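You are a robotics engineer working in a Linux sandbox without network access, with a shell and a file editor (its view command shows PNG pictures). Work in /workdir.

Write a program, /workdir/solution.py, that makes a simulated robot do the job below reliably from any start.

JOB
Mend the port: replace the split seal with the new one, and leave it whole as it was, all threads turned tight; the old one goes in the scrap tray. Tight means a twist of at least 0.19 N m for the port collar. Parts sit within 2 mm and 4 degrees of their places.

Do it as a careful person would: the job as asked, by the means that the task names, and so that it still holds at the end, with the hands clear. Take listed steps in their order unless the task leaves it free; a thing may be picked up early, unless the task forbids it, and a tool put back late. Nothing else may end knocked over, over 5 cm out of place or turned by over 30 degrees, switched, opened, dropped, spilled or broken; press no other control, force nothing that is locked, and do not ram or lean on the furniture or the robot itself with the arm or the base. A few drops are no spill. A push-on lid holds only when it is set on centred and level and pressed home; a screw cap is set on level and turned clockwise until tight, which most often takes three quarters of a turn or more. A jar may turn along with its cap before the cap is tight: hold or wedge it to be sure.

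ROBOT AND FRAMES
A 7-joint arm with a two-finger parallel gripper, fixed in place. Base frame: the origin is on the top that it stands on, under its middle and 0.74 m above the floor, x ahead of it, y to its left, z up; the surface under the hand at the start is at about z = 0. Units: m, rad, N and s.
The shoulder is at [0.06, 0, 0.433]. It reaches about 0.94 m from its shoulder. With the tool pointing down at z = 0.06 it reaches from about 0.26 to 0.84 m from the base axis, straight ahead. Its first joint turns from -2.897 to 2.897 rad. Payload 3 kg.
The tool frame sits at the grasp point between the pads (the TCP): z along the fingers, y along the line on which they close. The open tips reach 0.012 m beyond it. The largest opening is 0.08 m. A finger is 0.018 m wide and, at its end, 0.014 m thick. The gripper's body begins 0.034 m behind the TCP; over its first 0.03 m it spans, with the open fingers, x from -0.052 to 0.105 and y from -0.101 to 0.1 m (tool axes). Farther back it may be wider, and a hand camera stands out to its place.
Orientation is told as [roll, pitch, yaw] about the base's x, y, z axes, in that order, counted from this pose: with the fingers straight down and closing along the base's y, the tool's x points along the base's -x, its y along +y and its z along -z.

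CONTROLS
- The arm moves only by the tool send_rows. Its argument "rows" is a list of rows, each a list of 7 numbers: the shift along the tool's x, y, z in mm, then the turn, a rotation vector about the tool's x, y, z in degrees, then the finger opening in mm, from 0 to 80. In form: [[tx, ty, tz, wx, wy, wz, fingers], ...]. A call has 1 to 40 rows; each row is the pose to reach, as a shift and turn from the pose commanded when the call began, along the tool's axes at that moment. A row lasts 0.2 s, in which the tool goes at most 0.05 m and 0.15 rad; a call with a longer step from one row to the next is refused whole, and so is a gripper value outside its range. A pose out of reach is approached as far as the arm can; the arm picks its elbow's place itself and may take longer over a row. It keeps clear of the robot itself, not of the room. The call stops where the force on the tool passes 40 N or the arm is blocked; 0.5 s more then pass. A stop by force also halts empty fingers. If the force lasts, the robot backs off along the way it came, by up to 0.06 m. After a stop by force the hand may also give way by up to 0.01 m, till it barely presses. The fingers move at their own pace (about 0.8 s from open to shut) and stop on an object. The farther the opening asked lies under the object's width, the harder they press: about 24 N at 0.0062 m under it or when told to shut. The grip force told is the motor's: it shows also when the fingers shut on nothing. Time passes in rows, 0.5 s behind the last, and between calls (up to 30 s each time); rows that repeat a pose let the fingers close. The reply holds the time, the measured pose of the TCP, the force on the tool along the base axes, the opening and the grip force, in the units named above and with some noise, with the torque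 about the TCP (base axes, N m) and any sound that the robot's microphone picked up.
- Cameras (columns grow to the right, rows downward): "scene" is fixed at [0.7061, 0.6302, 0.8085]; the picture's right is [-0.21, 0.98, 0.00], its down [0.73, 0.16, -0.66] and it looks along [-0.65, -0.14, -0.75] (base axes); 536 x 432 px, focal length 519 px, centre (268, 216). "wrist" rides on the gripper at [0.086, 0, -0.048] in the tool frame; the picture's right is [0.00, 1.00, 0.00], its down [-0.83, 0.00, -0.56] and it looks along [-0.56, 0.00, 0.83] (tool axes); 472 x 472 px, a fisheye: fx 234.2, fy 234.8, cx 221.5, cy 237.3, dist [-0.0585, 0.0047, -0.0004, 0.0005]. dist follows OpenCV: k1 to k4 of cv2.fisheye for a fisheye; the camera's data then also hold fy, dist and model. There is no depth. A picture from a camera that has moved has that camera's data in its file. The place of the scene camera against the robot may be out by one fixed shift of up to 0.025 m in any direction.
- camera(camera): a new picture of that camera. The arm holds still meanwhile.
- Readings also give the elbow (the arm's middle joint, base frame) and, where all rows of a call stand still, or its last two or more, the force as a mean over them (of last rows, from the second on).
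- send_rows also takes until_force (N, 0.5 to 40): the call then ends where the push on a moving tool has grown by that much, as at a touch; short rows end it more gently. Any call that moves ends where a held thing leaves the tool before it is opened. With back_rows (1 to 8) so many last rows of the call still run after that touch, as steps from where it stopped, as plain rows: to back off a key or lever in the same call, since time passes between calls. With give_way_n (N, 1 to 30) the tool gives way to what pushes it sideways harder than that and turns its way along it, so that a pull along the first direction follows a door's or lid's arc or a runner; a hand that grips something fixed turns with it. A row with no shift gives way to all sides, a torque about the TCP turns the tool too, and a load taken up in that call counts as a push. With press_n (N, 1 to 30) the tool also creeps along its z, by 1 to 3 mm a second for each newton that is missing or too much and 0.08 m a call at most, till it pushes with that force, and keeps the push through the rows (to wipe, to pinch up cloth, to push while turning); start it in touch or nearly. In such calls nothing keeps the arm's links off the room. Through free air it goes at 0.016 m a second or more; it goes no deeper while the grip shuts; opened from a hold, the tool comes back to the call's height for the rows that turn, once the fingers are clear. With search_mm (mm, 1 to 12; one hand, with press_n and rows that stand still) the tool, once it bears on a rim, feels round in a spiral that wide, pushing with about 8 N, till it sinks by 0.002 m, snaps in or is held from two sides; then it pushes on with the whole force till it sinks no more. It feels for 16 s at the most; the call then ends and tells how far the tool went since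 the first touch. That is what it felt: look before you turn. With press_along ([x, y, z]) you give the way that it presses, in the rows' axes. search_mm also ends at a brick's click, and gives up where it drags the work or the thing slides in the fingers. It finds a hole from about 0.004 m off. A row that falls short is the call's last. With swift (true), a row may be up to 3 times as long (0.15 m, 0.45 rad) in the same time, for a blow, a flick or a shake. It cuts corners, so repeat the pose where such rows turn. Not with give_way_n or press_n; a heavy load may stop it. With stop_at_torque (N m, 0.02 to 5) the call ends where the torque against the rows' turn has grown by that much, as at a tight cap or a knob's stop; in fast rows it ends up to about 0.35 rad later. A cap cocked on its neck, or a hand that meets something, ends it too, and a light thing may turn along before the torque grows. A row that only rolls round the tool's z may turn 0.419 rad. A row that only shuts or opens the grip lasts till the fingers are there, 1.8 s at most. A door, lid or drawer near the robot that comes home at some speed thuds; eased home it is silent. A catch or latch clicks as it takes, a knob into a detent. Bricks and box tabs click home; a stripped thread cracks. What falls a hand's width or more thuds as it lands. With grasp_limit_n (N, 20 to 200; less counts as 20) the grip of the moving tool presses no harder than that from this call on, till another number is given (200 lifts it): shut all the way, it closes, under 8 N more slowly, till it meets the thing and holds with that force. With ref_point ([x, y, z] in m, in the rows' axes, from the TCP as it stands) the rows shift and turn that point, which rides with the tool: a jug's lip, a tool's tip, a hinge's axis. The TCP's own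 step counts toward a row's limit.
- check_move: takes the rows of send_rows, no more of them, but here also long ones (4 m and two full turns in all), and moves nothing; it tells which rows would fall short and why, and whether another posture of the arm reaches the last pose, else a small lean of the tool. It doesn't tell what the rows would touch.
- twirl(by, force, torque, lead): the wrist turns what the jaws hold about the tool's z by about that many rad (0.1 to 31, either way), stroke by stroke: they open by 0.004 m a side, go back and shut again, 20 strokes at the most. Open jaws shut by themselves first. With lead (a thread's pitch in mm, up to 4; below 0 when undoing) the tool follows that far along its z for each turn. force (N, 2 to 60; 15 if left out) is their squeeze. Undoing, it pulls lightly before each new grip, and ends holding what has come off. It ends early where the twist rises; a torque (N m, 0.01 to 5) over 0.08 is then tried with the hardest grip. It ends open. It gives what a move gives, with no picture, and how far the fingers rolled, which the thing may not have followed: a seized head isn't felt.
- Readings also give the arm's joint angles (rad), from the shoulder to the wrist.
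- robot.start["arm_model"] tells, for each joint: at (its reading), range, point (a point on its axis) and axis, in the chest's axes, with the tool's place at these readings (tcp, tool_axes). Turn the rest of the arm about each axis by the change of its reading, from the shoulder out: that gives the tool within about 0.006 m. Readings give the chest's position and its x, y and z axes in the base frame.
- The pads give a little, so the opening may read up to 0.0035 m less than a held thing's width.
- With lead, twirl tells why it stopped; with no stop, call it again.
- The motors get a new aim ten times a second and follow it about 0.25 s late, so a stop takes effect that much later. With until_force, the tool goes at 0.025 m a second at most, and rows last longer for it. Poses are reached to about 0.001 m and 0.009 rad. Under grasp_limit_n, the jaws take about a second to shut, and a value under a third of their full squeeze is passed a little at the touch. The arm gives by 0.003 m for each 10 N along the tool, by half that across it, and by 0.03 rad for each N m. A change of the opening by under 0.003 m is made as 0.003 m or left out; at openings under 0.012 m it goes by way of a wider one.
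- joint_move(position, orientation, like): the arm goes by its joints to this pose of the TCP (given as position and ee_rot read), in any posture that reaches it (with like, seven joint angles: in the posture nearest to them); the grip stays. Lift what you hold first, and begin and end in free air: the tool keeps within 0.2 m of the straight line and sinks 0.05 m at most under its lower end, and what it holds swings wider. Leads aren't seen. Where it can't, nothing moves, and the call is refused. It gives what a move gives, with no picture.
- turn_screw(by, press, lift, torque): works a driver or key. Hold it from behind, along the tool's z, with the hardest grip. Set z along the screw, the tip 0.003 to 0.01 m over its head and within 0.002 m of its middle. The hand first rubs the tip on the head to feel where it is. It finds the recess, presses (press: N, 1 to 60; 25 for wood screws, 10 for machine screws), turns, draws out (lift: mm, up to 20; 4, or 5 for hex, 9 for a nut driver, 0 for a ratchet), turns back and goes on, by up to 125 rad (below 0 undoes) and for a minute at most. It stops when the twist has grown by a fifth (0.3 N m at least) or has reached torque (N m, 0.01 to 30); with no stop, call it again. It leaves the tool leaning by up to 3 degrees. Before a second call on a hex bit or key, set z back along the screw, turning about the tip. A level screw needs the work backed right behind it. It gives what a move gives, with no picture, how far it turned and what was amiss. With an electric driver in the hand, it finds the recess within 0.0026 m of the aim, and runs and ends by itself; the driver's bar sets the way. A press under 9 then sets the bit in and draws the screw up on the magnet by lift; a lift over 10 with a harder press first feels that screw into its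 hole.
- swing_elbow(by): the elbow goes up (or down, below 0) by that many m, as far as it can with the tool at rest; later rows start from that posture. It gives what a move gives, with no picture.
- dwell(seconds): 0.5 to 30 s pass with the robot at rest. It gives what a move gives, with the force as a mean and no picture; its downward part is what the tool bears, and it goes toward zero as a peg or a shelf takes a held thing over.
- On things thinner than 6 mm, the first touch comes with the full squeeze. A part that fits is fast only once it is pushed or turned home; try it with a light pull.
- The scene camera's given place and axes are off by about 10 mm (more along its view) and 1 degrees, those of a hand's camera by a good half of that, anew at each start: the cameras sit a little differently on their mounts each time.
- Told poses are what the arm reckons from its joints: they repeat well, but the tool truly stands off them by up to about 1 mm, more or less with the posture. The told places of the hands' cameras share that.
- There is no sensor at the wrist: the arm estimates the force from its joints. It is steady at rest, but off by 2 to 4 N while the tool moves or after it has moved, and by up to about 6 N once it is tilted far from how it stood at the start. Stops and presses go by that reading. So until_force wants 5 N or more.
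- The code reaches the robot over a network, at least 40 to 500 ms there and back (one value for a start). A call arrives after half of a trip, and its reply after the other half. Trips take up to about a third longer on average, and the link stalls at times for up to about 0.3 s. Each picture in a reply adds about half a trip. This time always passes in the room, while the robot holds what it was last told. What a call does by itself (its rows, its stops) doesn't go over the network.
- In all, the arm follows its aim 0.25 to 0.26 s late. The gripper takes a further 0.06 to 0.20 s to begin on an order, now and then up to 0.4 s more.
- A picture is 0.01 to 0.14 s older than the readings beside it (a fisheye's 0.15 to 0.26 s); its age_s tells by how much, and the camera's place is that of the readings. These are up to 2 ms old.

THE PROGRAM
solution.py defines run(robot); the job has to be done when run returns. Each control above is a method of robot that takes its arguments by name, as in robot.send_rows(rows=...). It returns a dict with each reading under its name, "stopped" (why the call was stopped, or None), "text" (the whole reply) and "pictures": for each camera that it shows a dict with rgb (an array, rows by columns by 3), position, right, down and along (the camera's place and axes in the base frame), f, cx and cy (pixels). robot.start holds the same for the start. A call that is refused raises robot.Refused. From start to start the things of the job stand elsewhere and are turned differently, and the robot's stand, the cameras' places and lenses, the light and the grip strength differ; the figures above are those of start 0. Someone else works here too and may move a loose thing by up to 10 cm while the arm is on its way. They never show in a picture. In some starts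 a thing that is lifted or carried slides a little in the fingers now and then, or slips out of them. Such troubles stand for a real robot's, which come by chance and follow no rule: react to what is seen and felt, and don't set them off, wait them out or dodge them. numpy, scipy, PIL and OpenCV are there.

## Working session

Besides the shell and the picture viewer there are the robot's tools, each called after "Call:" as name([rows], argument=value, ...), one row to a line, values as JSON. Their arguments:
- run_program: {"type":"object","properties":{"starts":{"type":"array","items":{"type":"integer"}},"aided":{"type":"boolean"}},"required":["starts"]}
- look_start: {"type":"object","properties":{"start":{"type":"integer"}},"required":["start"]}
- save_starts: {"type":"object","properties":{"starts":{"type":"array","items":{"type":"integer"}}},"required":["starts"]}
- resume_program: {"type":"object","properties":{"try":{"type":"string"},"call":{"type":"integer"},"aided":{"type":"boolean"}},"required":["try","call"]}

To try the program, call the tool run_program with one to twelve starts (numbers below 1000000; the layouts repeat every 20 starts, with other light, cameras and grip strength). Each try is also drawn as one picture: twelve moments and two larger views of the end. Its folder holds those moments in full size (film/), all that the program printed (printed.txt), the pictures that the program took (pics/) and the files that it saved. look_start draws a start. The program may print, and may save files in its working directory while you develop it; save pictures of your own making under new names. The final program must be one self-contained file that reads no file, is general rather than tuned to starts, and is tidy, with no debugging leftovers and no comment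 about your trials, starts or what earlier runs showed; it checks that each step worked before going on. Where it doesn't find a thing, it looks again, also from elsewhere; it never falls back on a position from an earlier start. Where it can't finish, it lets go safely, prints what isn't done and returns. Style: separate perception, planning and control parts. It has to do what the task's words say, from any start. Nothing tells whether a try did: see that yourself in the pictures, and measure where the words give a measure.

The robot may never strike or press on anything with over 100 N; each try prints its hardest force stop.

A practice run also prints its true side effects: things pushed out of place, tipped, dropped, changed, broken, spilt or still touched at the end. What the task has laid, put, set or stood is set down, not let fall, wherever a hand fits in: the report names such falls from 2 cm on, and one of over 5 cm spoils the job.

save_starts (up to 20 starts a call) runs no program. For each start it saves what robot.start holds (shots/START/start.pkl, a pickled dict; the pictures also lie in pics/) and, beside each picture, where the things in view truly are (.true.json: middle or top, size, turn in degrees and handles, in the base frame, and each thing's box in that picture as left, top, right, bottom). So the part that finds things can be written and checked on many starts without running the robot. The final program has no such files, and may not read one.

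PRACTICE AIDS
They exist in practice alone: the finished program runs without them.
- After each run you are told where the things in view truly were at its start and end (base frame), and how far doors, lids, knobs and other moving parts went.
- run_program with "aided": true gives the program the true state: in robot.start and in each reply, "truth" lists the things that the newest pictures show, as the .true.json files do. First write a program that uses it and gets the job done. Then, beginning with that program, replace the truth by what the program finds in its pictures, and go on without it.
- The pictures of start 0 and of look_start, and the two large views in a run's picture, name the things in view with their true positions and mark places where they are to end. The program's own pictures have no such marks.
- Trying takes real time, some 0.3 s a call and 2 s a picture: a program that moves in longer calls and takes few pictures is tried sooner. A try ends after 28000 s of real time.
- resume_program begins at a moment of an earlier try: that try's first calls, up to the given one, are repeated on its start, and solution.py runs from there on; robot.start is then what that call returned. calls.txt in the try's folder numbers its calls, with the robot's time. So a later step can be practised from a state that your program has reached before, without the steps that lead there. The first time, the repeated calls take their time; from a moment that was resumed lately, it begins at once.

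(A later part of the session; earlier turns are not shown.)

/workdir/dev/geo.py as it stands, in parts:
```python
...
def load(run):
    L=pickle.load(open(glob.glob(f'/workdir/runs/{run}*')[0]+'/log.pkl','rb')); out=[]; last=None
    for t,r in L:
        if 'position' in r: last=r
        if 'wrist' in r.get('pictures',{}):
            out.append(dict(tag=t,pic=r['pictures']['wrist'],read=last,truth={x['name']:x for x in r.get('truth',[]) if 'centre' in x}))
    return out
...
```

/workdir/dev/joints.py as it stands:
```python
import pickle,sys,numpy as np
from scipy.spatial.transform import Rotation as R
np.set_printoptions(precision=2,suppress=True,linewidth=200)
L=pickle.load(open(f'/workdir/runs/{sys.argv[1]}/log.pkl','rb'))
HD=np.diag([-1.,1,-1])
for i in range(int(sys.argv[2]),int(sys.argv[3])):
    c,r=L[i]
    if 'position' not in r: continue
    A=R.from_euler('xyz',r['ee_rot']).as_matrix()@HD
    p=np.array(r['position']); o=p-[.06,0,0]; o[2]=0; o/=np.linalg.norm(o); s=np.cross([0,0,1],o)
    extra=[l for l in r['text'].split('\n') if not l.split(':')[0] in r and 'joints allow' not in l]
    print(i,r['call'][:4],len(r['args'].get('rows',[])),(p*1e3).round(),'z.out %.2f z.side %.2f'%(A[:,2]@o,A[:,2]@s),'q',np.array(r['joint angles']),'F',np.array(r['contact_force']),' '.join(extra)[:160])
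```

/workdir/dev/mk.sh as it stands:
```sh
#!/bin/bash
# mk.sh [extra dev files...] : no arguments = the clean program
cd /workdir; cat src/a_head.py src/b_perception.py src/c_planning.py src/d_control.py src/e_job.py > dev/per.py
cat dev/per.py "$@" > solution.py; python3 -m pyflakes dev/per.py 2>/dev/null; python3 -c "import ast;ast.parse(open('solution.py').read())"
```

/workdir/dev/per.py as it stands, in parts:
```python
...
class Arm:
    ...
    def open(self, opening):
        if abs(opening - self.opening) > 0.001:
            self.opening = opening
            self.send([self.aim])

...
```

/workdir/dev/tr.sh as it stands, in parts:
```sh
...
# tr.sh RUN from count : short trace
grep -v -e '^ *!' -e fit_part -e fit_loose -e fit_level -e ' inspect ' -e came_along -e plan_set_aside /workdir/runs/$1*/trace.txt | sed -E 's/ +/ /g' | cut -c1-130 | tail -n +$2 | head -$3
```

```bash
cd /workdir && time python3 dev/mc.py 30 | tail -12
```

```text
port window 7 / 300 {'base flat': '1/8', 'byhousing flat': '2/87', 'byhousing tilted': '1/9', 'leaflet flat': '0/4', 'leaflet tilted': '1/5', 'other flat': '2/134', 'other tilted': '0/15', 'top flat': '0/22', 'top tilted': '0/16'}
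pressure ring 8 / 300 {'base flat': '3/13', 'base tilted': '0/1', 'byhousing flat': '0/67', 'byhousing tilted': '0/19', 'leaflet flat': '0/11', 'leaflet tilted': '2/5', 'other flat': '3/158', 'other tilted': '0/11', 'top flat': '0/5', 'top tilted': '0/10'}
new seal 9 / 300 {'base flat': '0/6', 'base tilted': '0/1', 'byhousing flat': '4/85', 'byhousing tilted': '1/13', 'leaflet flat': '1/13', 'leaflet tilted': '1/5', 'other flat': '1/134', 'other tilted': '1/19', 'top flat': '0/6', 'top tilted': '0/18'}
time mean 0.21 max 1.66 leans Counter({0: 751, 10: 67, 20: 43, 30: 10, 40: 5})
real	1m54.960s
user	3m18.493s
sys	0m0.072s
```

```bash
cd /workdir; dev/mk.sh dev/dbg.py dev/drop.py
```

```text
(no output)
```

Call:
run_program(starts=[36,49,55,56,57,58,59,60,61,62,63,64], aided=true)

```text
start 36: the program ran to its end; ended at 1169 s after 836 calls; force stops 0; side effects: none; picture: runs/036_start36/film.png
truly, at the start (base frame, m): new seal middle [0.295, -0.361, 0.012], turned -108.0 degrees; port window middle [0.29, -0.52, 0.076], turned -90.0 degrees; silver pressure ring middle [0.29, -0.52, 0.085], turned -90.0 degrees; port collar middle [0.29, -0.52, 0.076], turned -90.0 degrees; scrap tray top [0.265, -0.72, 0.012], turned -90.0 degrees; teal dive housing middle [0.29, -0.52, 0.039], turned -90.0 degrees; housing repair board middle [0.295, -0.52, 0.008], turned -90.0 degrees; housing port leaflet middle [0.574, -0.553, 0.133], turned -90.0 degrees; scrap tray middle [0.265, -0.72, 0.019], turned -90.0 degrees
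truly, at the end (base frame, m): port window middle [0.291, -0.52, 0.076], turned -90.0 degrees; silver pressure ring middle [0.292, -0.52, 0.085], turned 135.0 degrees; port collar middle [0.29, -0.52, 0.076], turned 176.0 degrees; split seal middle [0.27, -0.724, 0.016], turned 42.0 degrees; scrap tray top [0.269, -0.726, 0.012], turned -90.0 degrees; scrap tray middle [0.269, -0.726, 0.019], turned -90.0 degrees; teal dive housing middle [0.29, -0.52, 0.039], turned -91.0 degrees; housing repair board middle [0.295, -0.52, 0.008], turned -90.0 degrees; housing port leaflet middle [0.574, -0.553, 0.133], turned -90.0 degrees
The port is mended.
setbacks 5

start 49: the program ran to its end; ended at 1383 s after 915 calls; force stops 1, the hardest at 40 N; side effects: none; picture: runs/036_start49/film.png
truly, at the start (base frame, m): new seal middle [0.015, -0.253, 0.01], turned -35.0 degrees; port window middle [0.14, -0.42, 0.076], turned -90.0 degrees; silver pressure ring middle [0.14, -0.42, 0.085], turned -90.0 degrees; port collar middle [0.14, -0.42, 0.076], turned -90.0 degrees; scrap tray top [0.115, -0.62, 0.012], turned -90.0 degrees; teal dive housing middle [0.14, -0.42, 0.039], turned -90.0 degrees; housing repair board middle [0.145, -0.42, 0.008], turned -90.0 degrees; scrap tray middle [0.115, -0.62, 0.019], turned -90.0 degrees
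truly, at the end (base frame, m): new seal middle [0.14, -0.421, 0.068], turned -75.0 degrees; port window middle [0.14, -0.421, 0.076], turned -75.0 degrees; silver pressure ring middle [0.14, -0.421, 0.085], turned 168.0 degrees; port collar middle [0.278, -0.329, 0.032], turned 136.0 degrees; split seal middle [0.116, -0.621, 0.016], turned -160.0 degrees; scrap tray top [0.115, -0.62, 0.012], turned -90.0 degrees; housing port leaflet middle [0.393, -0.366, 0.133], turned -91.0 degrees; teal dive housing middle [0.14, -0.421, 0.039], turned -90.0 degrees; housing repair board middle [0.145, -0.42, 0.008], turned -90.0 degrees; scrap tray middle [0.115, -0.62, 0.019], turned -90.0 degrees
Trying again: the part slipped out of the fingers.
Trying again: there was no room to take the port collar.
Trying again: there was no room to take the port collar.
Trying again: there was no room to take the port collar.
Trying again: there was no room to take the port collar.
Trying again: there was no room to take the port collar.
Trying again: there was no room to take the port collar.
Trying again: there was no room to take the port collar.
Trying again: there was no room to take the port collar.
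Trying again: there was no room to take the port collar.
Trying again: there was no room to take the port collar.
Trying again: there was no room to take the port collar.
Trying again: there was no room to take the port collar.
Trying again: there was no room to take the port collar.
Trying again: there was no room to take the port collar.
Trying again: there was no room to take the port collar.
Trying again: there was no room to take the port collar.
Trying again: there was no room to take the port collar.
Trying again: there was no room to take the port collar.
Trying again: there was no room to take the port collar.
Trying again: there was no room to take the port collar.
Trying again: there was no room to take the port collar.
Trying again: there was no room to take the port collar.
Trying again: there was no room to take the port collar.
too many setbacks
setbacks 30

start 55: the program ran to its end; ended at 1197 s after 944 calls; force stops 0; side effects: none; picture: runs/036_start55/film.png
truly, at the start (base frame, m): new seal middle [0.283, 0.154, 0.012], turned 156.0 degrees; port window middle [0.52, 0.19, 0.076], turned 0.0 degrees; silver pressure ring middle [0.52, 0.19, 0.085], turned 0.0 degrees; port collar middle [0.52, 0.19, 0.076], turned 0.0 degrees; scrap tray top [0.72, 0.165, 0.012], turned 0.0 degrees; teal dive housing middle [0.52, 0.19, 0.039], turned 0.0 degrees; housing repair board middle [0.52, 0.195, 0.008], turned 0.0 degrees; scrap tray middle [0.72, 0.165, 0.019], turned 0.0 degrees
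truly, at the end (base frame, m): port window middle [0.52, 0.191, 0.076], turned 172.0 degrees; silver pressure ring middle [0.52, 0.191, 0.085], turned 120.0 degrees; port collar middle [0.52, 0.19, 0.076], turned -114.0 degrees; split seal middle [0.72, 0.165, 0.016], turned 71.0 degrees; scrap tray top [0.72, 0.165, 0.012], turned 0.0 degrees; scrap tray middle [0.72, 0.165, 0.019], turned 0.0 degrees; teal dive housing middle [0.52, 0.19, 0.039], turned -1.0 degrees; housing repair board middle [0.52, 0.195, 0.008], turned 0.0 degrees; housing port leaflet middle [0.521, 0.489, 0.133], turned 3.0 degrees
Trying again: the part slipped out of the fingers.
The port is mended.
setbacks 7

start 56: the program ran to its end; ended at 1007 s after 721 calls; force stops 0; side effects: none; picture: runs/036_start56/film.png
truly, at the start (base frame, m): new seal middle [0.295, -0.361, 0.012], turned -108.0 degrees; port window middle [0.29, -0.52, 0.076], turned -90.0 degrees; silver pressure ring middle [0.29, -0.52, 0.085], turned -90.0 degrees; port collar middle [0.29, -0.52, 0.076], turned -90.0 degrees; scrap tray top [0.265, -0.72, 0.012], turned -90.0 degrees; teal dive housing middle [0.29, -0.52, 0.039], turned -90.0 degrees; housing repair board middle [0.295, -0.52, 0.008], turned -90.0 degrees; scrap tray middle [0.265, -0.72, 0.019], turned -90.0 degrees
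truly, at the end (base frame, m): new seal middle [0.326, -0.473, 0.037], turned -48.0 degrees; port window middle [0.214, -0.621, 0.015], turned -135.0 degrees; silver pressure ring middle [0.352, -0.633, 0.012], turned -89.0 degrees; port collar middle [0.29, -0.621, 0.026], turned -93.0 degrees; split seal middle [0.265, -0.72, 0.016], turned -11.0 degrees; scrap tray top [0.265, -0.72, 0.012], turned -90.0 degrees; teal dive housing middle [0.29, -0.52, 0.039], turned -90.0 degrees; housing repair board middle [0.295, -0.52, 0.008], turned -90.0 degrees; housing port leaflet middle [0.574, -0.553, 0.133], turned -90.0 degrees; scrap tray middle [0.265, -0.72, 0.019], turned -90.0 degrees
Trying again: the part slipped out of the fingers.
Trying again: there was no room to take the new seal.
Trying again: there was no room to take the new seal.
Trying again: there was no room to take the new seal.
Trying again: there was no room to take the new seal.
Trying again: there was no room to take the new seal.
Trying again: there was no room to take the new seal.
Trying again: there was no room to take the new seal.
Trying again: there was no room to take the new seal.
Trying again: there was no room to take the new seal.
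Trying again: there was no room to take the new seal.
Trying again: there was no room to take the new seal.
Trying again: there was no room to take the new seal.
Trying again: there was no room to take the new seal.
Trying again: there was no room to take the new seal.
Trying again: there was no room to take the new seal.
Trying again: there was no room to take the new seal.
Trying again: there was no room to take the new seal.
Trying again: there was no room to take the new seal.
Trying again: there was no room to take the new seal.
Trying again: there was no room to take the new seal.
Trying again: there was no room to take the new seal.
Trying again: there was no room to take the new seal.
Trying again: there was no room to take the new seal.
Trying again: there was no room to take the new seal.
too many setbacks
setbacks 30

start 57: the program ran to its end; ended at 759 s after 620 calls; force stops 0; side effects: none; picture: runs/036_start57/film.png
truly, at the start (base frame, m): new seal middle [0.083, 0.39, 0.012], turned 71.0 degrees; port window middle [0.163, 0.573, 0.076], turned 45.0 degrees; silver pressure ring middle [0.163, 0.573, 0.085], turned 45.0 degrees; port collar middle [0.163, 0.573, 0.076], turned 45.0 degrees; scrap tray top [0.322, 0.697, 0.012], turned 45.0 degrees; teal dive housing middle [0.163, 0.573, 0.039], turned 45.0 degrees
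truly, at the end (base frame, m): port window middle [0.162, 0.573, 0.076], turned -150.0 degrees; silver pressure ring middle [0.162, 0.573, 0.085], turned 76.0 degrees; port collar middle [0.163, 0.573, 0.076], turned -59.0 degrees; split seal middle [0.321, 0.696, 0.016], turned -81.0 degrees; scrap tray top [0.322, 0.697, 0.012], turned 45.0 degrees; teal dive housing middle [0.163, 0.573, 0.039], turned 44.0 degrees; scrap tray middle [0.322, 0.697, 0.019], turned 45.0 degrees; housing repair board middle [0.159, 0.576, 0.008], turned 45.0 degrees; housing port leaflet middle [0.001, 0.785, 0.133], turned 47.0 degrees
The port is mended.
setbacks 2

start 58: the program ran to its end; ended at 1304 s after 953 calls; force stops 0; side effects: none; picture: runs/036_start58/film.png
truly, at the start (base frame, m): new seal middle [0.058, 0.349, 0.012], turned -165.0 degrees; port window middle [0.127, 0.467, 0.076], turned 45.0 degrees; silver pressure ring middle [0.127, 0.467, 0.085], turned 45.0 degrees; port collar middle [0.127, 0.467, 0.076], turned 45.0 degrees; scrap tray top [0.286, 0.59, 0.012], turned 45.0 degrees; teal dive housing middle [0.127, 0.467, 0.039], turned 45.0 degrees; housing repair board middle [0.124, 0.47, 0.008], turned 45.0 degrees; scrap tray middle [0.286, 0.59, 0.019], turned 45.0 degrees; housing port leaflet middle [-0.03, 0.676, 0.133], turned 48.0 degrees
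truly, at the end (base frame, m): port window middle [0.127, 0.468, 0.076], turned 22.0 degrees; silver pressure ring middle [0.127, 0.468, 0.085], turned -163.0 degrees; port collar middle [0.127, 0.467, 0.076], turned -133.0 degrees; split seal middle [0.285, 0.592, 0.016], turned 65.0 degrees; scrap tray top [0.286, 0.591, 0.012], turned 45.0 degrees; teal dive housing middle [0.127, 0.467, 0.039], turned 44.0 degrees; scrap tray middle [0.286, 0.591, 0.019], turned 45.0 degrees; housing repair board middle [0.124, 0.47, 0.008], turned 45.0 degrees; housing port leaflet middle [-0.03, 0.676, 0.133], turned 48.0 degrees
Trying again: the part slipped out of the fingers.
The port is mended.
setbacks 10

start 59: the program ran to its end; ended at 614 s after 448 calls; force stops 0; side effects: none; picture: runs/036_start59/film.png
truly, at the start (base frame, m): new seal middle [0.28, 0.229, 0.012], turned -4.0 degrees; port window middle [0.42, 0.24, 0.076], turned 0.0 degrees; silver pressure ring middle [0.42, 0.24, 0.085], turned 0.0 degrees; port collar middle [0.42, 0.24, 0.076], turned 0.0 degrees; scrap tray top [0.375, 0.132, 0.012], turned -178.0 degrees; scrap tray middle [0.375, 0.132, 0.019], turned -178.0 degrees; teal dive housing middle [0.42, 0.24, 0.039], turned 0.0 degrees; housing repair board middle [0.42, 0.245, 0.008], turned 0.0 degrees
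truly, at the end (base frame, m): new seal middle [0.282, 0.277, 0.012], turned -7.0 degrees; port window middle [0.283, 0.164, 0.015], turned -15.0 degrees; silver pressure ring middle [0.533, 0.165, 0.012], turned 150.0 degrees; port collar middle [0.546, 0.24, 0.026], turned 125.0 degrees; split seal middle [0.41, 0.229, 0.067], turned -9.0 degrees; scrap tray top [0.375, 0.132, 0.012], turned -178.0 degrees; teal dive housing middle [0.419, 0.24, 0.039], turned 0.0 degrees; housing repair board middle [0.42, 0.245, 0.008], turned 0.0 degrees; scrap tray middle [0.375, 0.132, 0.019], turned -178.0 degrees; housing port leaflet middle [0.398, 0.511, 0.133], turned -4.0 degrees
Trying again: there was no room to take the split seal.
Trying again: there was no room to take the split seal.
Trying again: there was no room to take the split seal.
Trying again: there was no room to take the split seal.
Trying again: there was no room to take the split seal.
Trying again: there was no room to take the split seal.
Trying again: there was no room to take the split seal.
Trying again: there was no room to take the split seal.
Trying again: there was no room to take the split seal.
Trying again: there was no room to take the split seal.
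Trying again: there was no room to take the split seal.
Giving up: a step failed again and again.
Not done: put the split seal in the scrap tray; fit the new seal, the window and the pressure ring; screw the collar on tight.
setbacks 13

start 60: the program ran to its end; ended at 325 s after 201 calls; force stops 0; side effects: none; picture: runs/036_start60/film.png
truly, at the start (base frame, m): new seal middle [0.069, 0.367, 0.012], turned -167.0 degrees; port window middle [0.163, 0.573, 0.076], turned 45.0 degrees; silver pressure ring middle [0.163, 0.573, 0.085], turned 45.0 degrees; port collar middle [0.163, 0.573, 0.076], turned 45.0 degrees; scrap tray top [0.214, 0.469, 0.012], turned 157.0 degrees; teal dive housing middle [0.163, 0.573, 0.039], turned 45.0 degrees; scrap tray middle [0.214, 0.469, 0.019], turned 157.0 degrees; housing repair board middle [0.159, 0.576, 0.008], turned 45.0 degrees
truly, at the end (base frame, m): new seal middle [0.069, 0.367, 0.012], turned -167.0 degrees; port window middle [0.163, 0.573, 0.076], turned 45.0 degrees; silver pressure ring middle [0.163, 0.573, 0.085], turned 25.0 degrees; port collar middle [0.063, 0.473, 0.026], turned 132.0 degrees; split seal middle [0.163, 0.573, 0.068], turned 45.0 degrees; scrap tray top [0.214, 0.469, 0.012], turned 157.0 degrees; teal dive housing middle [0.163, 0.573, 0.039], turned 45.0 degrees; scrap tray middle [0.214, 0.469, 0.019], turned 157.0 degrees; housing repair board middle [0.159, 0.576, 0.008], turned 45.0 degrees; housing port leaflet middle [0.002, 0.816, 0.133], turned 46.0 degrees
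Trying again: the arm was stopped on its way.
Trying again: the arm was stopped on its way.
Trying again: the arm was stopped on its way.
Trying again: the arm was stopped on its way.
Trying again: the arm was stopped on its way.
Trying again: the arm was stopped on its way.
Trying again: the arm was stopped on its way.
Trying again: the arm was stopped on its way.
Trying again: the arm was stopped on its way.
Giving up: a step failed again and again.
Not done: take the port apart; put the split seal in the scrap tray; fit the new seal, the window and the pressure ring; screw the collar on tight.
setbacks 11

start 61: the program ran to its end; ended at 940 s after 644 calls; force stops 0; side effects: none; picture: runs/036_start61/film.png
truly, at the start (base frame, m): new seal middle [0.365, 0.251, 0.012], turned -165.0 degrees; port window middle [0.52, 0.19, 0.076], turned 0.0 degrees; silver pressure ring middle [0.52, 0.19, 0.085], turned 0.0 degrees; port collar middle [0.52, 0.19, 0.076], turned 0.0 degrees; scrap tray top [0.72, 0.165, 0.012], turned 0.0 degrees; housing port leaflet middle [0.605, 0.473, 0.133], turned 2.0 degrees; teal dive housing middle [0.52, 0.19, 0.039], turned 0.0 degrees; housing repair board middle [0.52, 0.195, 0.008], turned 0.0 degrees
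truly, at the end (base frame, m): port window middle [0.52, 0.191, 0.076], turned -14.0 degrees; silver pressure ring middle [0.52, 0.192, 0.085], turned -133.0 degrees; port collar middle [0.52, 0.19, 0.076], turned 153.0 degrees; split seal middle [0.72, 0.165, 0.016], turned -2.0 degrees; scrap tray top [0.72, 0.165, 0.012], turned 0.0 degrees; scrap tray middle [0.72, 0.165, 0.019], turned 0.0 degrees; teal dive housing middle [0.52, 0.19, 0.039], turned -1.0 degrees; housing repair board middle [0.52, 0.195, 0.008], turned 0.0 degrees; housing port leaflet middle [0.605, 0.473, 0.133], turned 2.0 degrees
The port is mended.
setbacks 5

start 62: the program ran to its end; ended at 1061 s after 813 calls; force stops 0; side effects: none; picture: runs/036_start62/film.png
truly, at the start (base frame, m): new seal middle [0.377, 0.199, 0.004], turned 25.0 degrees; port window middle [0.403, -0.007, 0.076], turned -135.0 degrees; silver pressure ring middle [0.403, -0.007, 0.085], turned -135.0 degrees; port collar middle [0.403, -0.007, 0.076], turned -135.0 degrees; split seal middle [0.403, -0.007, 0.068], turned -135.0 degrees; scrap tray top [0.244, -0.131, 0.012], turned -135.0 degrees; teal dive housing middle [0.403, -0.007, 0.039], turned -135.0 degrees; housing repair board middle [0.407, -0.011, 0.008], turned -135.0 degrees
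truly, at the end (base frame, m): new seal middle [0.403, -0.008, 0.068], turned -142.0 degrees; port window middle [0.403, -0.008, 0.076], turned -139.0 degrees; silver pressure ring middle [0.403, -0.008, 0.085], turned 89.0 degrees; port collar middle [0.403, -0.008, 0.076], turned 149.0 degrees; split seal middle [0.255, -0.131, 0.016], turned -30.0 degrees; scrap tray top [0.244, -0.131, 0.012], turned -135.0 degrees; scrap tray middle [0.244, -0.131, 0.019], turned -135.0 degrees; teal dive housing middle [0.403, -0.008, 0.039], turned -136.0 degrees; housing repair board middle [0.407, -0.011, 0.008], turned -135.0 degrees; housing port leaflet middle [0.591, -0.195, 0.133], turned -133.0 degrees
The port is mended.
setbacks 6

start 63: the program ran to its end; ended at 1210 s after 816 calls; force stops 0; side effects: none; picture: runs/036_start63/film.png
truly, at the start (base frame, m): new seal middle [0.291, 0.237, 0.012], turned 168.0 degrees; port window middle [0.52, 0.19, 0.076], turned 0.0 degrees; silver pressure ring middle [0.52, 0.19, 0.085], turned 0.0 degrees; port collar middle [0.52, 0.19, 0.076], turned 0.0 degrees; scrap tray top [0.72, 0.165, 0.012], turned 0.0 degrees; housing port leaflet middle [0.458, 0.462, 0.133], turned -2.0 degrees
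truly, at the end (base frame, m): port window middle [0.519, 0.19, 0.076], turned -117.0 degrees; silver pressure ring middle [0.519, 0.189, 0.085], turned -121.0 degrees; port collar middle [0.52, 0.19, 0.076], turned -126.0 degrees; split seal middle [0.721, 0.165, 0.016], turned 130.0 degrees; scrap tray top [0.72, 0.165, 0.012], turned 0.0 degrees; scrap tray middle [0.72, 0.165, 0.019], turned 0.0 degrees; teal dive housing middle [0.52, 0.19, 0.039], turned -1.0 degrees; housing repair board middle [0.52, 0.195, 0.008], turned 0.0 degrees; housing port leaflet middle [0.458, 0.462, 0.133], turned -2.0 degrees
The port is mended.
setbacks 8

start 64: the program ran to its end; ended at 1267 s after 864 calls; force stops 0; side effects: none; picture: runs/036_start64/film.png
truly, at the start (base frame, m): new seal middle [0.397, 0.166, 0.012], turned 123.0 degrees; port window middle [0.52, 0.19, 0.076], turned 0.0 degrees; silver pressure ring middle [0.52, 0.19, 0.085], turned 0.0 degrees; port collar middle [0.52, 0.19, 0.076], turned 0.0 degrees; scrap tray top [0.72, 0.165, 0.012], turned 0.0 degrees; housing port leaflet middle [0.523, 0.451, 0.133], turned -1.0 degrees
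truly, at the end (base frame, m): port window middle [0.52, 0.189, 0.076], turned -146.0 degrees; silver pressure ring middle [0.52, 0.189, 0.085], turned -67.0 degrees; port collar middle [0.52, 0.19, 0.076], turned -48.0 degrees; split seal middle [0.72, 0.165, 0.016], turned -2.0 degrees; scrap tray top [0.72, 0.164, 0.012], turned 0.0 degrees; scrap tray middle [0.72, 0.164, 0.019], turned 0.0 degrees; teal dive housing middle [0.52, 0.19, 0.039], turned -1.0 degrees; housing repair board middle [0.52, 0.195, 0.008], turned 0.0 degrees; housing port leaflet middle [0.523, 0.451, 0.133], turned -1.0 degrees
Trying again: the part slipped out of the fingers.
Trying again: there was no room to take the new seal.
Trying again: the fingers did not get hold of the new seal.
Trying again: there was no room to take the new seal.
Trying again: the fingers did not get hold of the new seal.
Trying again: the part slipped out of the fingers.
The port is mended.
setbacks 12
```

```bash
cd /workdir; grep -v -e fit_loose -e fit_level -e came_along runs/036_start60/trace.txt | sed -E 's/ +/ /g' | cut -c1-190 | grep -n '' | sed -n '18,52p'; for s in 49 56 59; do echo == $s; grep -v -e fit_loose -e fit_level -e came_along runs/036_start$s/trace.txt | sed -E 's/ +/ /g' | cut -c1-150 | grep -m1 -B12 "no room to take" ; done
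```

```text
18: note provoked port collar
19:[c114 p17] get_free -> True 
20: [c123 p19] inspect port collar -> None | T [206. 644. 26.] t180
21: [c132 p21] inspect port collar -> [207.1 644.3 25.7] t178.4 | T [206. 644. 26.] t180
22: [c132 p21] search port collar -> [207.1 644.3 25.7] t178.4 | T [206. 644. 26.] t180
23: [c132 p21] find port collar -> [207.1 644.3 25.7] t178.4 | T [206. 644. 26.] t180
24: [c132 p21] plan_grasp port collar -> [208.9 646.7 31.5] y-2.23 l28 o66 | T [206. 644. 26.] t180
25: [c137 p21] feel -> 0.0000 
26: [c139 p21] take port collar -> None | T [212. 649. 39.] t180
27: [c139 p21] plan_set_aside -> [ 71.8 483. 41.1] y-2.62 l49 
28: [c145 p21] feel -> 0.0100 
29: [c148 p21] lay -> None 
30:[c148 p21] lay_aside port collar -> False | T [ 73. 479. 34.] t90
31: [c158 p23] inspect port collar -> [ 73.8 479.2 33.9] t91.2 | T [ 73. 479. 34.] t90
32: [c158 p23] find port collar -> [ 73.8 479.2 33.9] t91.2 | T [ 73. 479. 34.] t90
33: [c158 p23] plan_grasp port collar -> [ 76.3 479.6 37.2] y0.61 l38 o66 | T [ 73. 479. 34.] t90
34: [c164 p23] feel -> 0.0000 
35: [c166 p23] take port collar -> None | T [ 82. 480. 45.] t90
36: [c166 p23] plan_set_aside -> [ 74.7 484.1 39.4] y0.79 l28 
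37: DROP port collar from [ 74.7 484.1 76.1]
38: [c171 p23] lay -> EXC Slipped('provoked port collar') 
39:[c171 p23] lay_aside port collar -> EXC Slipped('provoked port collar') | T [ 63. 473. 26.] t0
40: note provoked port collar
41:[c172 p23] get_free -> True 
42: ! 173 stopped in row 1: the arm was blocked (arm near the robot's body); the commanded pose is now the measured one [] [ 74.6 484.1 95.6]
43: [c174 p23] find port collar -> EXC Snagged('the arm was stopped on its way') | T [ 63. 473. 26.] t0
44:[c174 p23] lay_aside port collar -> EXC Snagged('the arm was stopped on its way') | T [ 63. 473. 26.] t0
45:Trying again: the arm was stopped on its way.
46: ! 175 stopped in row 2: the arm was blocked (arm near the robot's body); the commanded pose is now the measured one [] [ 75.4 483.1 95.8]
47:[c175 p23] get_free -> True 
48: ! 176 stopped in row 1: the arm was blocked (arm near the robot's body); the commanded pose is now the measured one [] [ 75.4 483.1 95.8]
49: [c177 p23] find port collar -> EXC Snagged('the arm was stopped on its way') | T [ 63. 473. 26.] t0
50:[c177 p23] lay_aside port collar -> EXC Snagged('the arm was stopped on its way') | T [ 63. 473. 26.] t0
51:Trying again: the arm was stopped on its way.
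52: ! 178 stopped in row 2: the arm was blocked (arm near the robot's body); the commanded pose is now the measured one [] [ 75.5 483. 96.2]
== 49
 [c662 p82] take port collar -> None | T [ 163. -338. 41.] t0
 [c668 p83] tops_the_port pressure ring -> True | T [ 140. -421. 85.] t0
 DROP port collar from [ 144.8 -408.1 148.3]
 [c670 p83] put_on_port pressure ring -> EXC Slipped('provoked port collar') | T [ 140. -421. 85.] t0
[c670 p83] fit port collar -> EXC Slipped('provoked port collar') | T [ 278. -329. 32.] t82
 note provoked port collar
[c671 p83] get_free -> True 
 [c676 p84] inspect port collar -> None | T [ 278. -329. 32.] t82
 [c691 p86] inspect port collar -> [ 277.5 -329.8 32.3] t82.0 | T [ 278. -329. 32.] t82
 [c691 p86] search port collar -> [ 277.5 -329.8 32.3] t82.0 | T [ 278. -329. 32.] t82
 [c691 p86] find port collar -> [ 277.5 -329.8 32.3] t82.0 | T [ 278. -329. 32.] t82
 [c691 p86] plan_grasp port collar -> None | T [ 278. -329. 32.] t82
 [c691 p86] take port collar -> EXC Setback('there was no room to take the port collar') | T [ 278. -329. 32.] t82
== 56
 [c488 p64] search new seal -> [ 325.9 -473.3 37.2] t81.9 | T [ 326. -473. 37.] t82
 [c488 p64] find new seal -> [ 325.9 -473.3 37.2] t81.9 | T [ 326. -473. 37.] t82
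 [c488 p64] plan_grasp new seal -> None | T [ 326. -473. 37.] t82
 [c488 p64] plan_grasp port collar -> [ 214.3 -408.7 35.3] y1.31 l0 o66 | T [ 215. -408. 26.] t0
 [c496 p66] inspect port collar -> [ 214.4 -408.8 25.5] t0.0 | T [ 215. -408. 26.] t0
 [c496 p66] find port collar -> [ 214.4 -408.8 25.5] t0.0 | T [ 215. -408. 26.] t0
 [c496 p66] plan_grasp port collar -> [ 214.4 -408.8 35.3] y-0.26 l0 o66 | T [ 215. -408. 26.] t0
 [c500 p66] feel -> 0.0000 
 [c502 p66] take port collar -> None | T [ 214. -408. 40.] t0
 [c502 p66] plan_set_aside -> [ 289.6 -620.6 35.5] y-1.05 l0 
 [c507 p66] feel -> 0.0099 
 [c510 p66] lay -> None 
 [c510 p66] take new seal -> EXC Setback('there was no room to take the new seal') | T [ 326. -473. 37.] t82
== 59
 [c237 p35] find split seal -> [409.3 230. 67.4] t35.8 | T [410. 229. 67.] t36
 [c241 p36] find_tray -> None 
 [c241 p36] plan_grasp split seal -> None | T [410. 229. 67.] t36
 [c241 p36] plan_grasp port window -> [319.8 278.1 24.8] y-0.00 l0 o55 | T [321. 277. 15.] t0
 [c250 p38] inspect port window -> [319.6 277.9 15.5] t0.0 | T [321. 277. 15.] t0
 [c250 p38] find port window -> [319.6 277.9 15.5] t0.0 | T [321. 277. 15.] t0
 [c250 p38] plan_grasp port window -> [319.6 277.9 24.8] y-0.00 l0 o55 | T [321. 277. 15.] t0
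 [c255 p38] feel -> 0.0000 
 [c257 p38] take port window -> None | T [321. 277. 30.] t0
 [c257 p38] plan_set_aside -> [282. 165.3 24.5] y-0.52 l0 
 [c261 p38] feel -> 0.0099 
 [c264 p38] lay -> None 
 [c264 p38] take split seal -> EXC Setback('there was no room to take the split seal') | T [410. 229. 67.] t36
```

```bash
cd /workdir && python3 dev/joints.py 036_start60 158 178 | cut -c1-200; python3 - <<'E'
import cv2,pickle,numpy as np
ims=[]
for s,idx in ((49,(85,86)),(56,(63,64)),(59,(34,35))):
    L=pickle.load(open(f'/workdir/runs/036_start{s}/log.pkl','rb')); P=[r['pictures'] for t,r in L if r.get('pictures')]
    ims.append(np.vstack([(255*(P[i]['wrist']['rgb'][:400,:,::-1]/255)**.75).astype(np.uint8) for i in idx]))
cv2.imwrite('/workdir/dev/v.png',np.hstack(ims))
E
```

```text
159 send 22 [ 99. 484.  98.] z.out 0.00 z.side 0.00 q [ 1.85  0.57 -0.27  2.35  0.57  0.27  0.47] F [-0.7  1.3 -0.2] 
160 swin 0 [ 99. 484.  98.] z.out 0.00 z.side 0.00 q [ 1.68  0.55 -0.14  2.37  0.3   0.24  0.66] F [-0.4  1.3  0.2] 
161 send 10 [ 99. 484.  97.] z.out -0.16 z.side 0.59 q [1.06 0.66 0.27 2.16 0.63 0.76 0.14] F [-1.  -0.2 -1.7] 
162 send 2 [100. 484.  68.] z.out -0.15 z.side 0.59 q [1.06 0.74 0.27 2.12 0.63 0.72 0.11] F [ 0.3 -1.3 -0.4] 
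163 send 2 [ 93. 483.  60.] z.out -0.15 z.side 0.59 q [1.06 0.76 0.28 2.12 0.64 0.7  0.11] F [ 0.8 -1.2  0.1] 
164 send 15 [ 76. 480.  37.] z.out -0.12 z.side 0.60 q [1.07 0.81 0.3  2.11 0.66 0.64 0.1 ] F [ 0.4 -1.7 -1.3] 
165 send 2 [ 77. 480.  37.] z.out -0.12 z.side 0.60 q [1.07 0.81 0.3  2.11 0.66 0.64 0.1 ] F [ 0.4 -1.8 -1. ] 
166 send 3 [ 86. 481.  49.] z.out -0.13 z.side 0.60 q [1.06 0.78 0.29 2.12 0.65 0.67 0.1 ] F [-0.6 -1.9 -2.8] 
167 send 2 [ 85. 481.  76.] z.out -0.14 z.side 0.59 q [1.06 0.71 0.3  2.15 0.64 0.7  0.13] F [ 0.2 -0.7 -2. ] 
168 send 10 [ 86. 481.  76.] z.out 0.00 z.side 0.00 q [ 1.68  0.61 -0.11  2.36  0.35  0.19  0.64] F [-1.1  0.4 -2.1] 
169 send 2 [ 75. 485.  76.] z.out 0.00 z.side -0.00 q [ 1.68  0.61 -0.09  2.35  0.28  0.19  0.55] F [-0.3  1.1 -1.8] 
170 send 7 [ 75. 484.  76.] z.out 0.25 z.side -0.23 q [ 2.1   0.72 -0.37  2.45  0.33 -0.18  0.72] F [-1.5 -0.4 -1.2] 
171 send 1 [ 75. 483.  76.] z.out 0.25 z.side -0.23 q [ 2.1   0.72 -0.37  2.45  0.33 -0.18  0.72] F [-1.6 -0.4 -1.1] 
172 send 3 [ 75. 484.  96.] z.out 0.25 z.side -0.24 q [ 2.15  0.66 -0.5   2.49 -0.07 -0.14  1.04] F [-1.7 -0.4 -2. ] 
173 send 1 [ 75. 484.  96.] z.out 0.25 z.side -0.23 q [ 2.15  0.66 -0.5   2.49 -0.07 -0.15  1.04] F [-1.7  1.3 -1.1] 
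174 send 1 [ 75. 483.  96.] z.out 0.25 z.side -0.23 q [ 2.15  0.66 -0.5   2.5  -0.07 -0.15  1.04] F [-1.6  1.6 -1.3] 
175 send 3 [ 75. 483.  96.] z.out 0.25 z.side -0.23 q [ 2.15  0.66 -0.5   2.49 -0.07 -0.15  1.04] F [-1.3  1.1 -1.3] 
176 send 1 [ 75. 483.  96.] z.out 0.25 z.side -0.23 q [ 2.15  0.66 -0.5   2.49 -0.07 -0.15  1.04] F [-1.1  0.6 -1. ] 
177 send 1 [ 75. 483.  96.] z.out 0.25 z.side -0.23 q [ 2.15  0.66 -0.5   2.49 -0.07 -0.15  1.04] F [-1.1  0.4 -1.2] 
```

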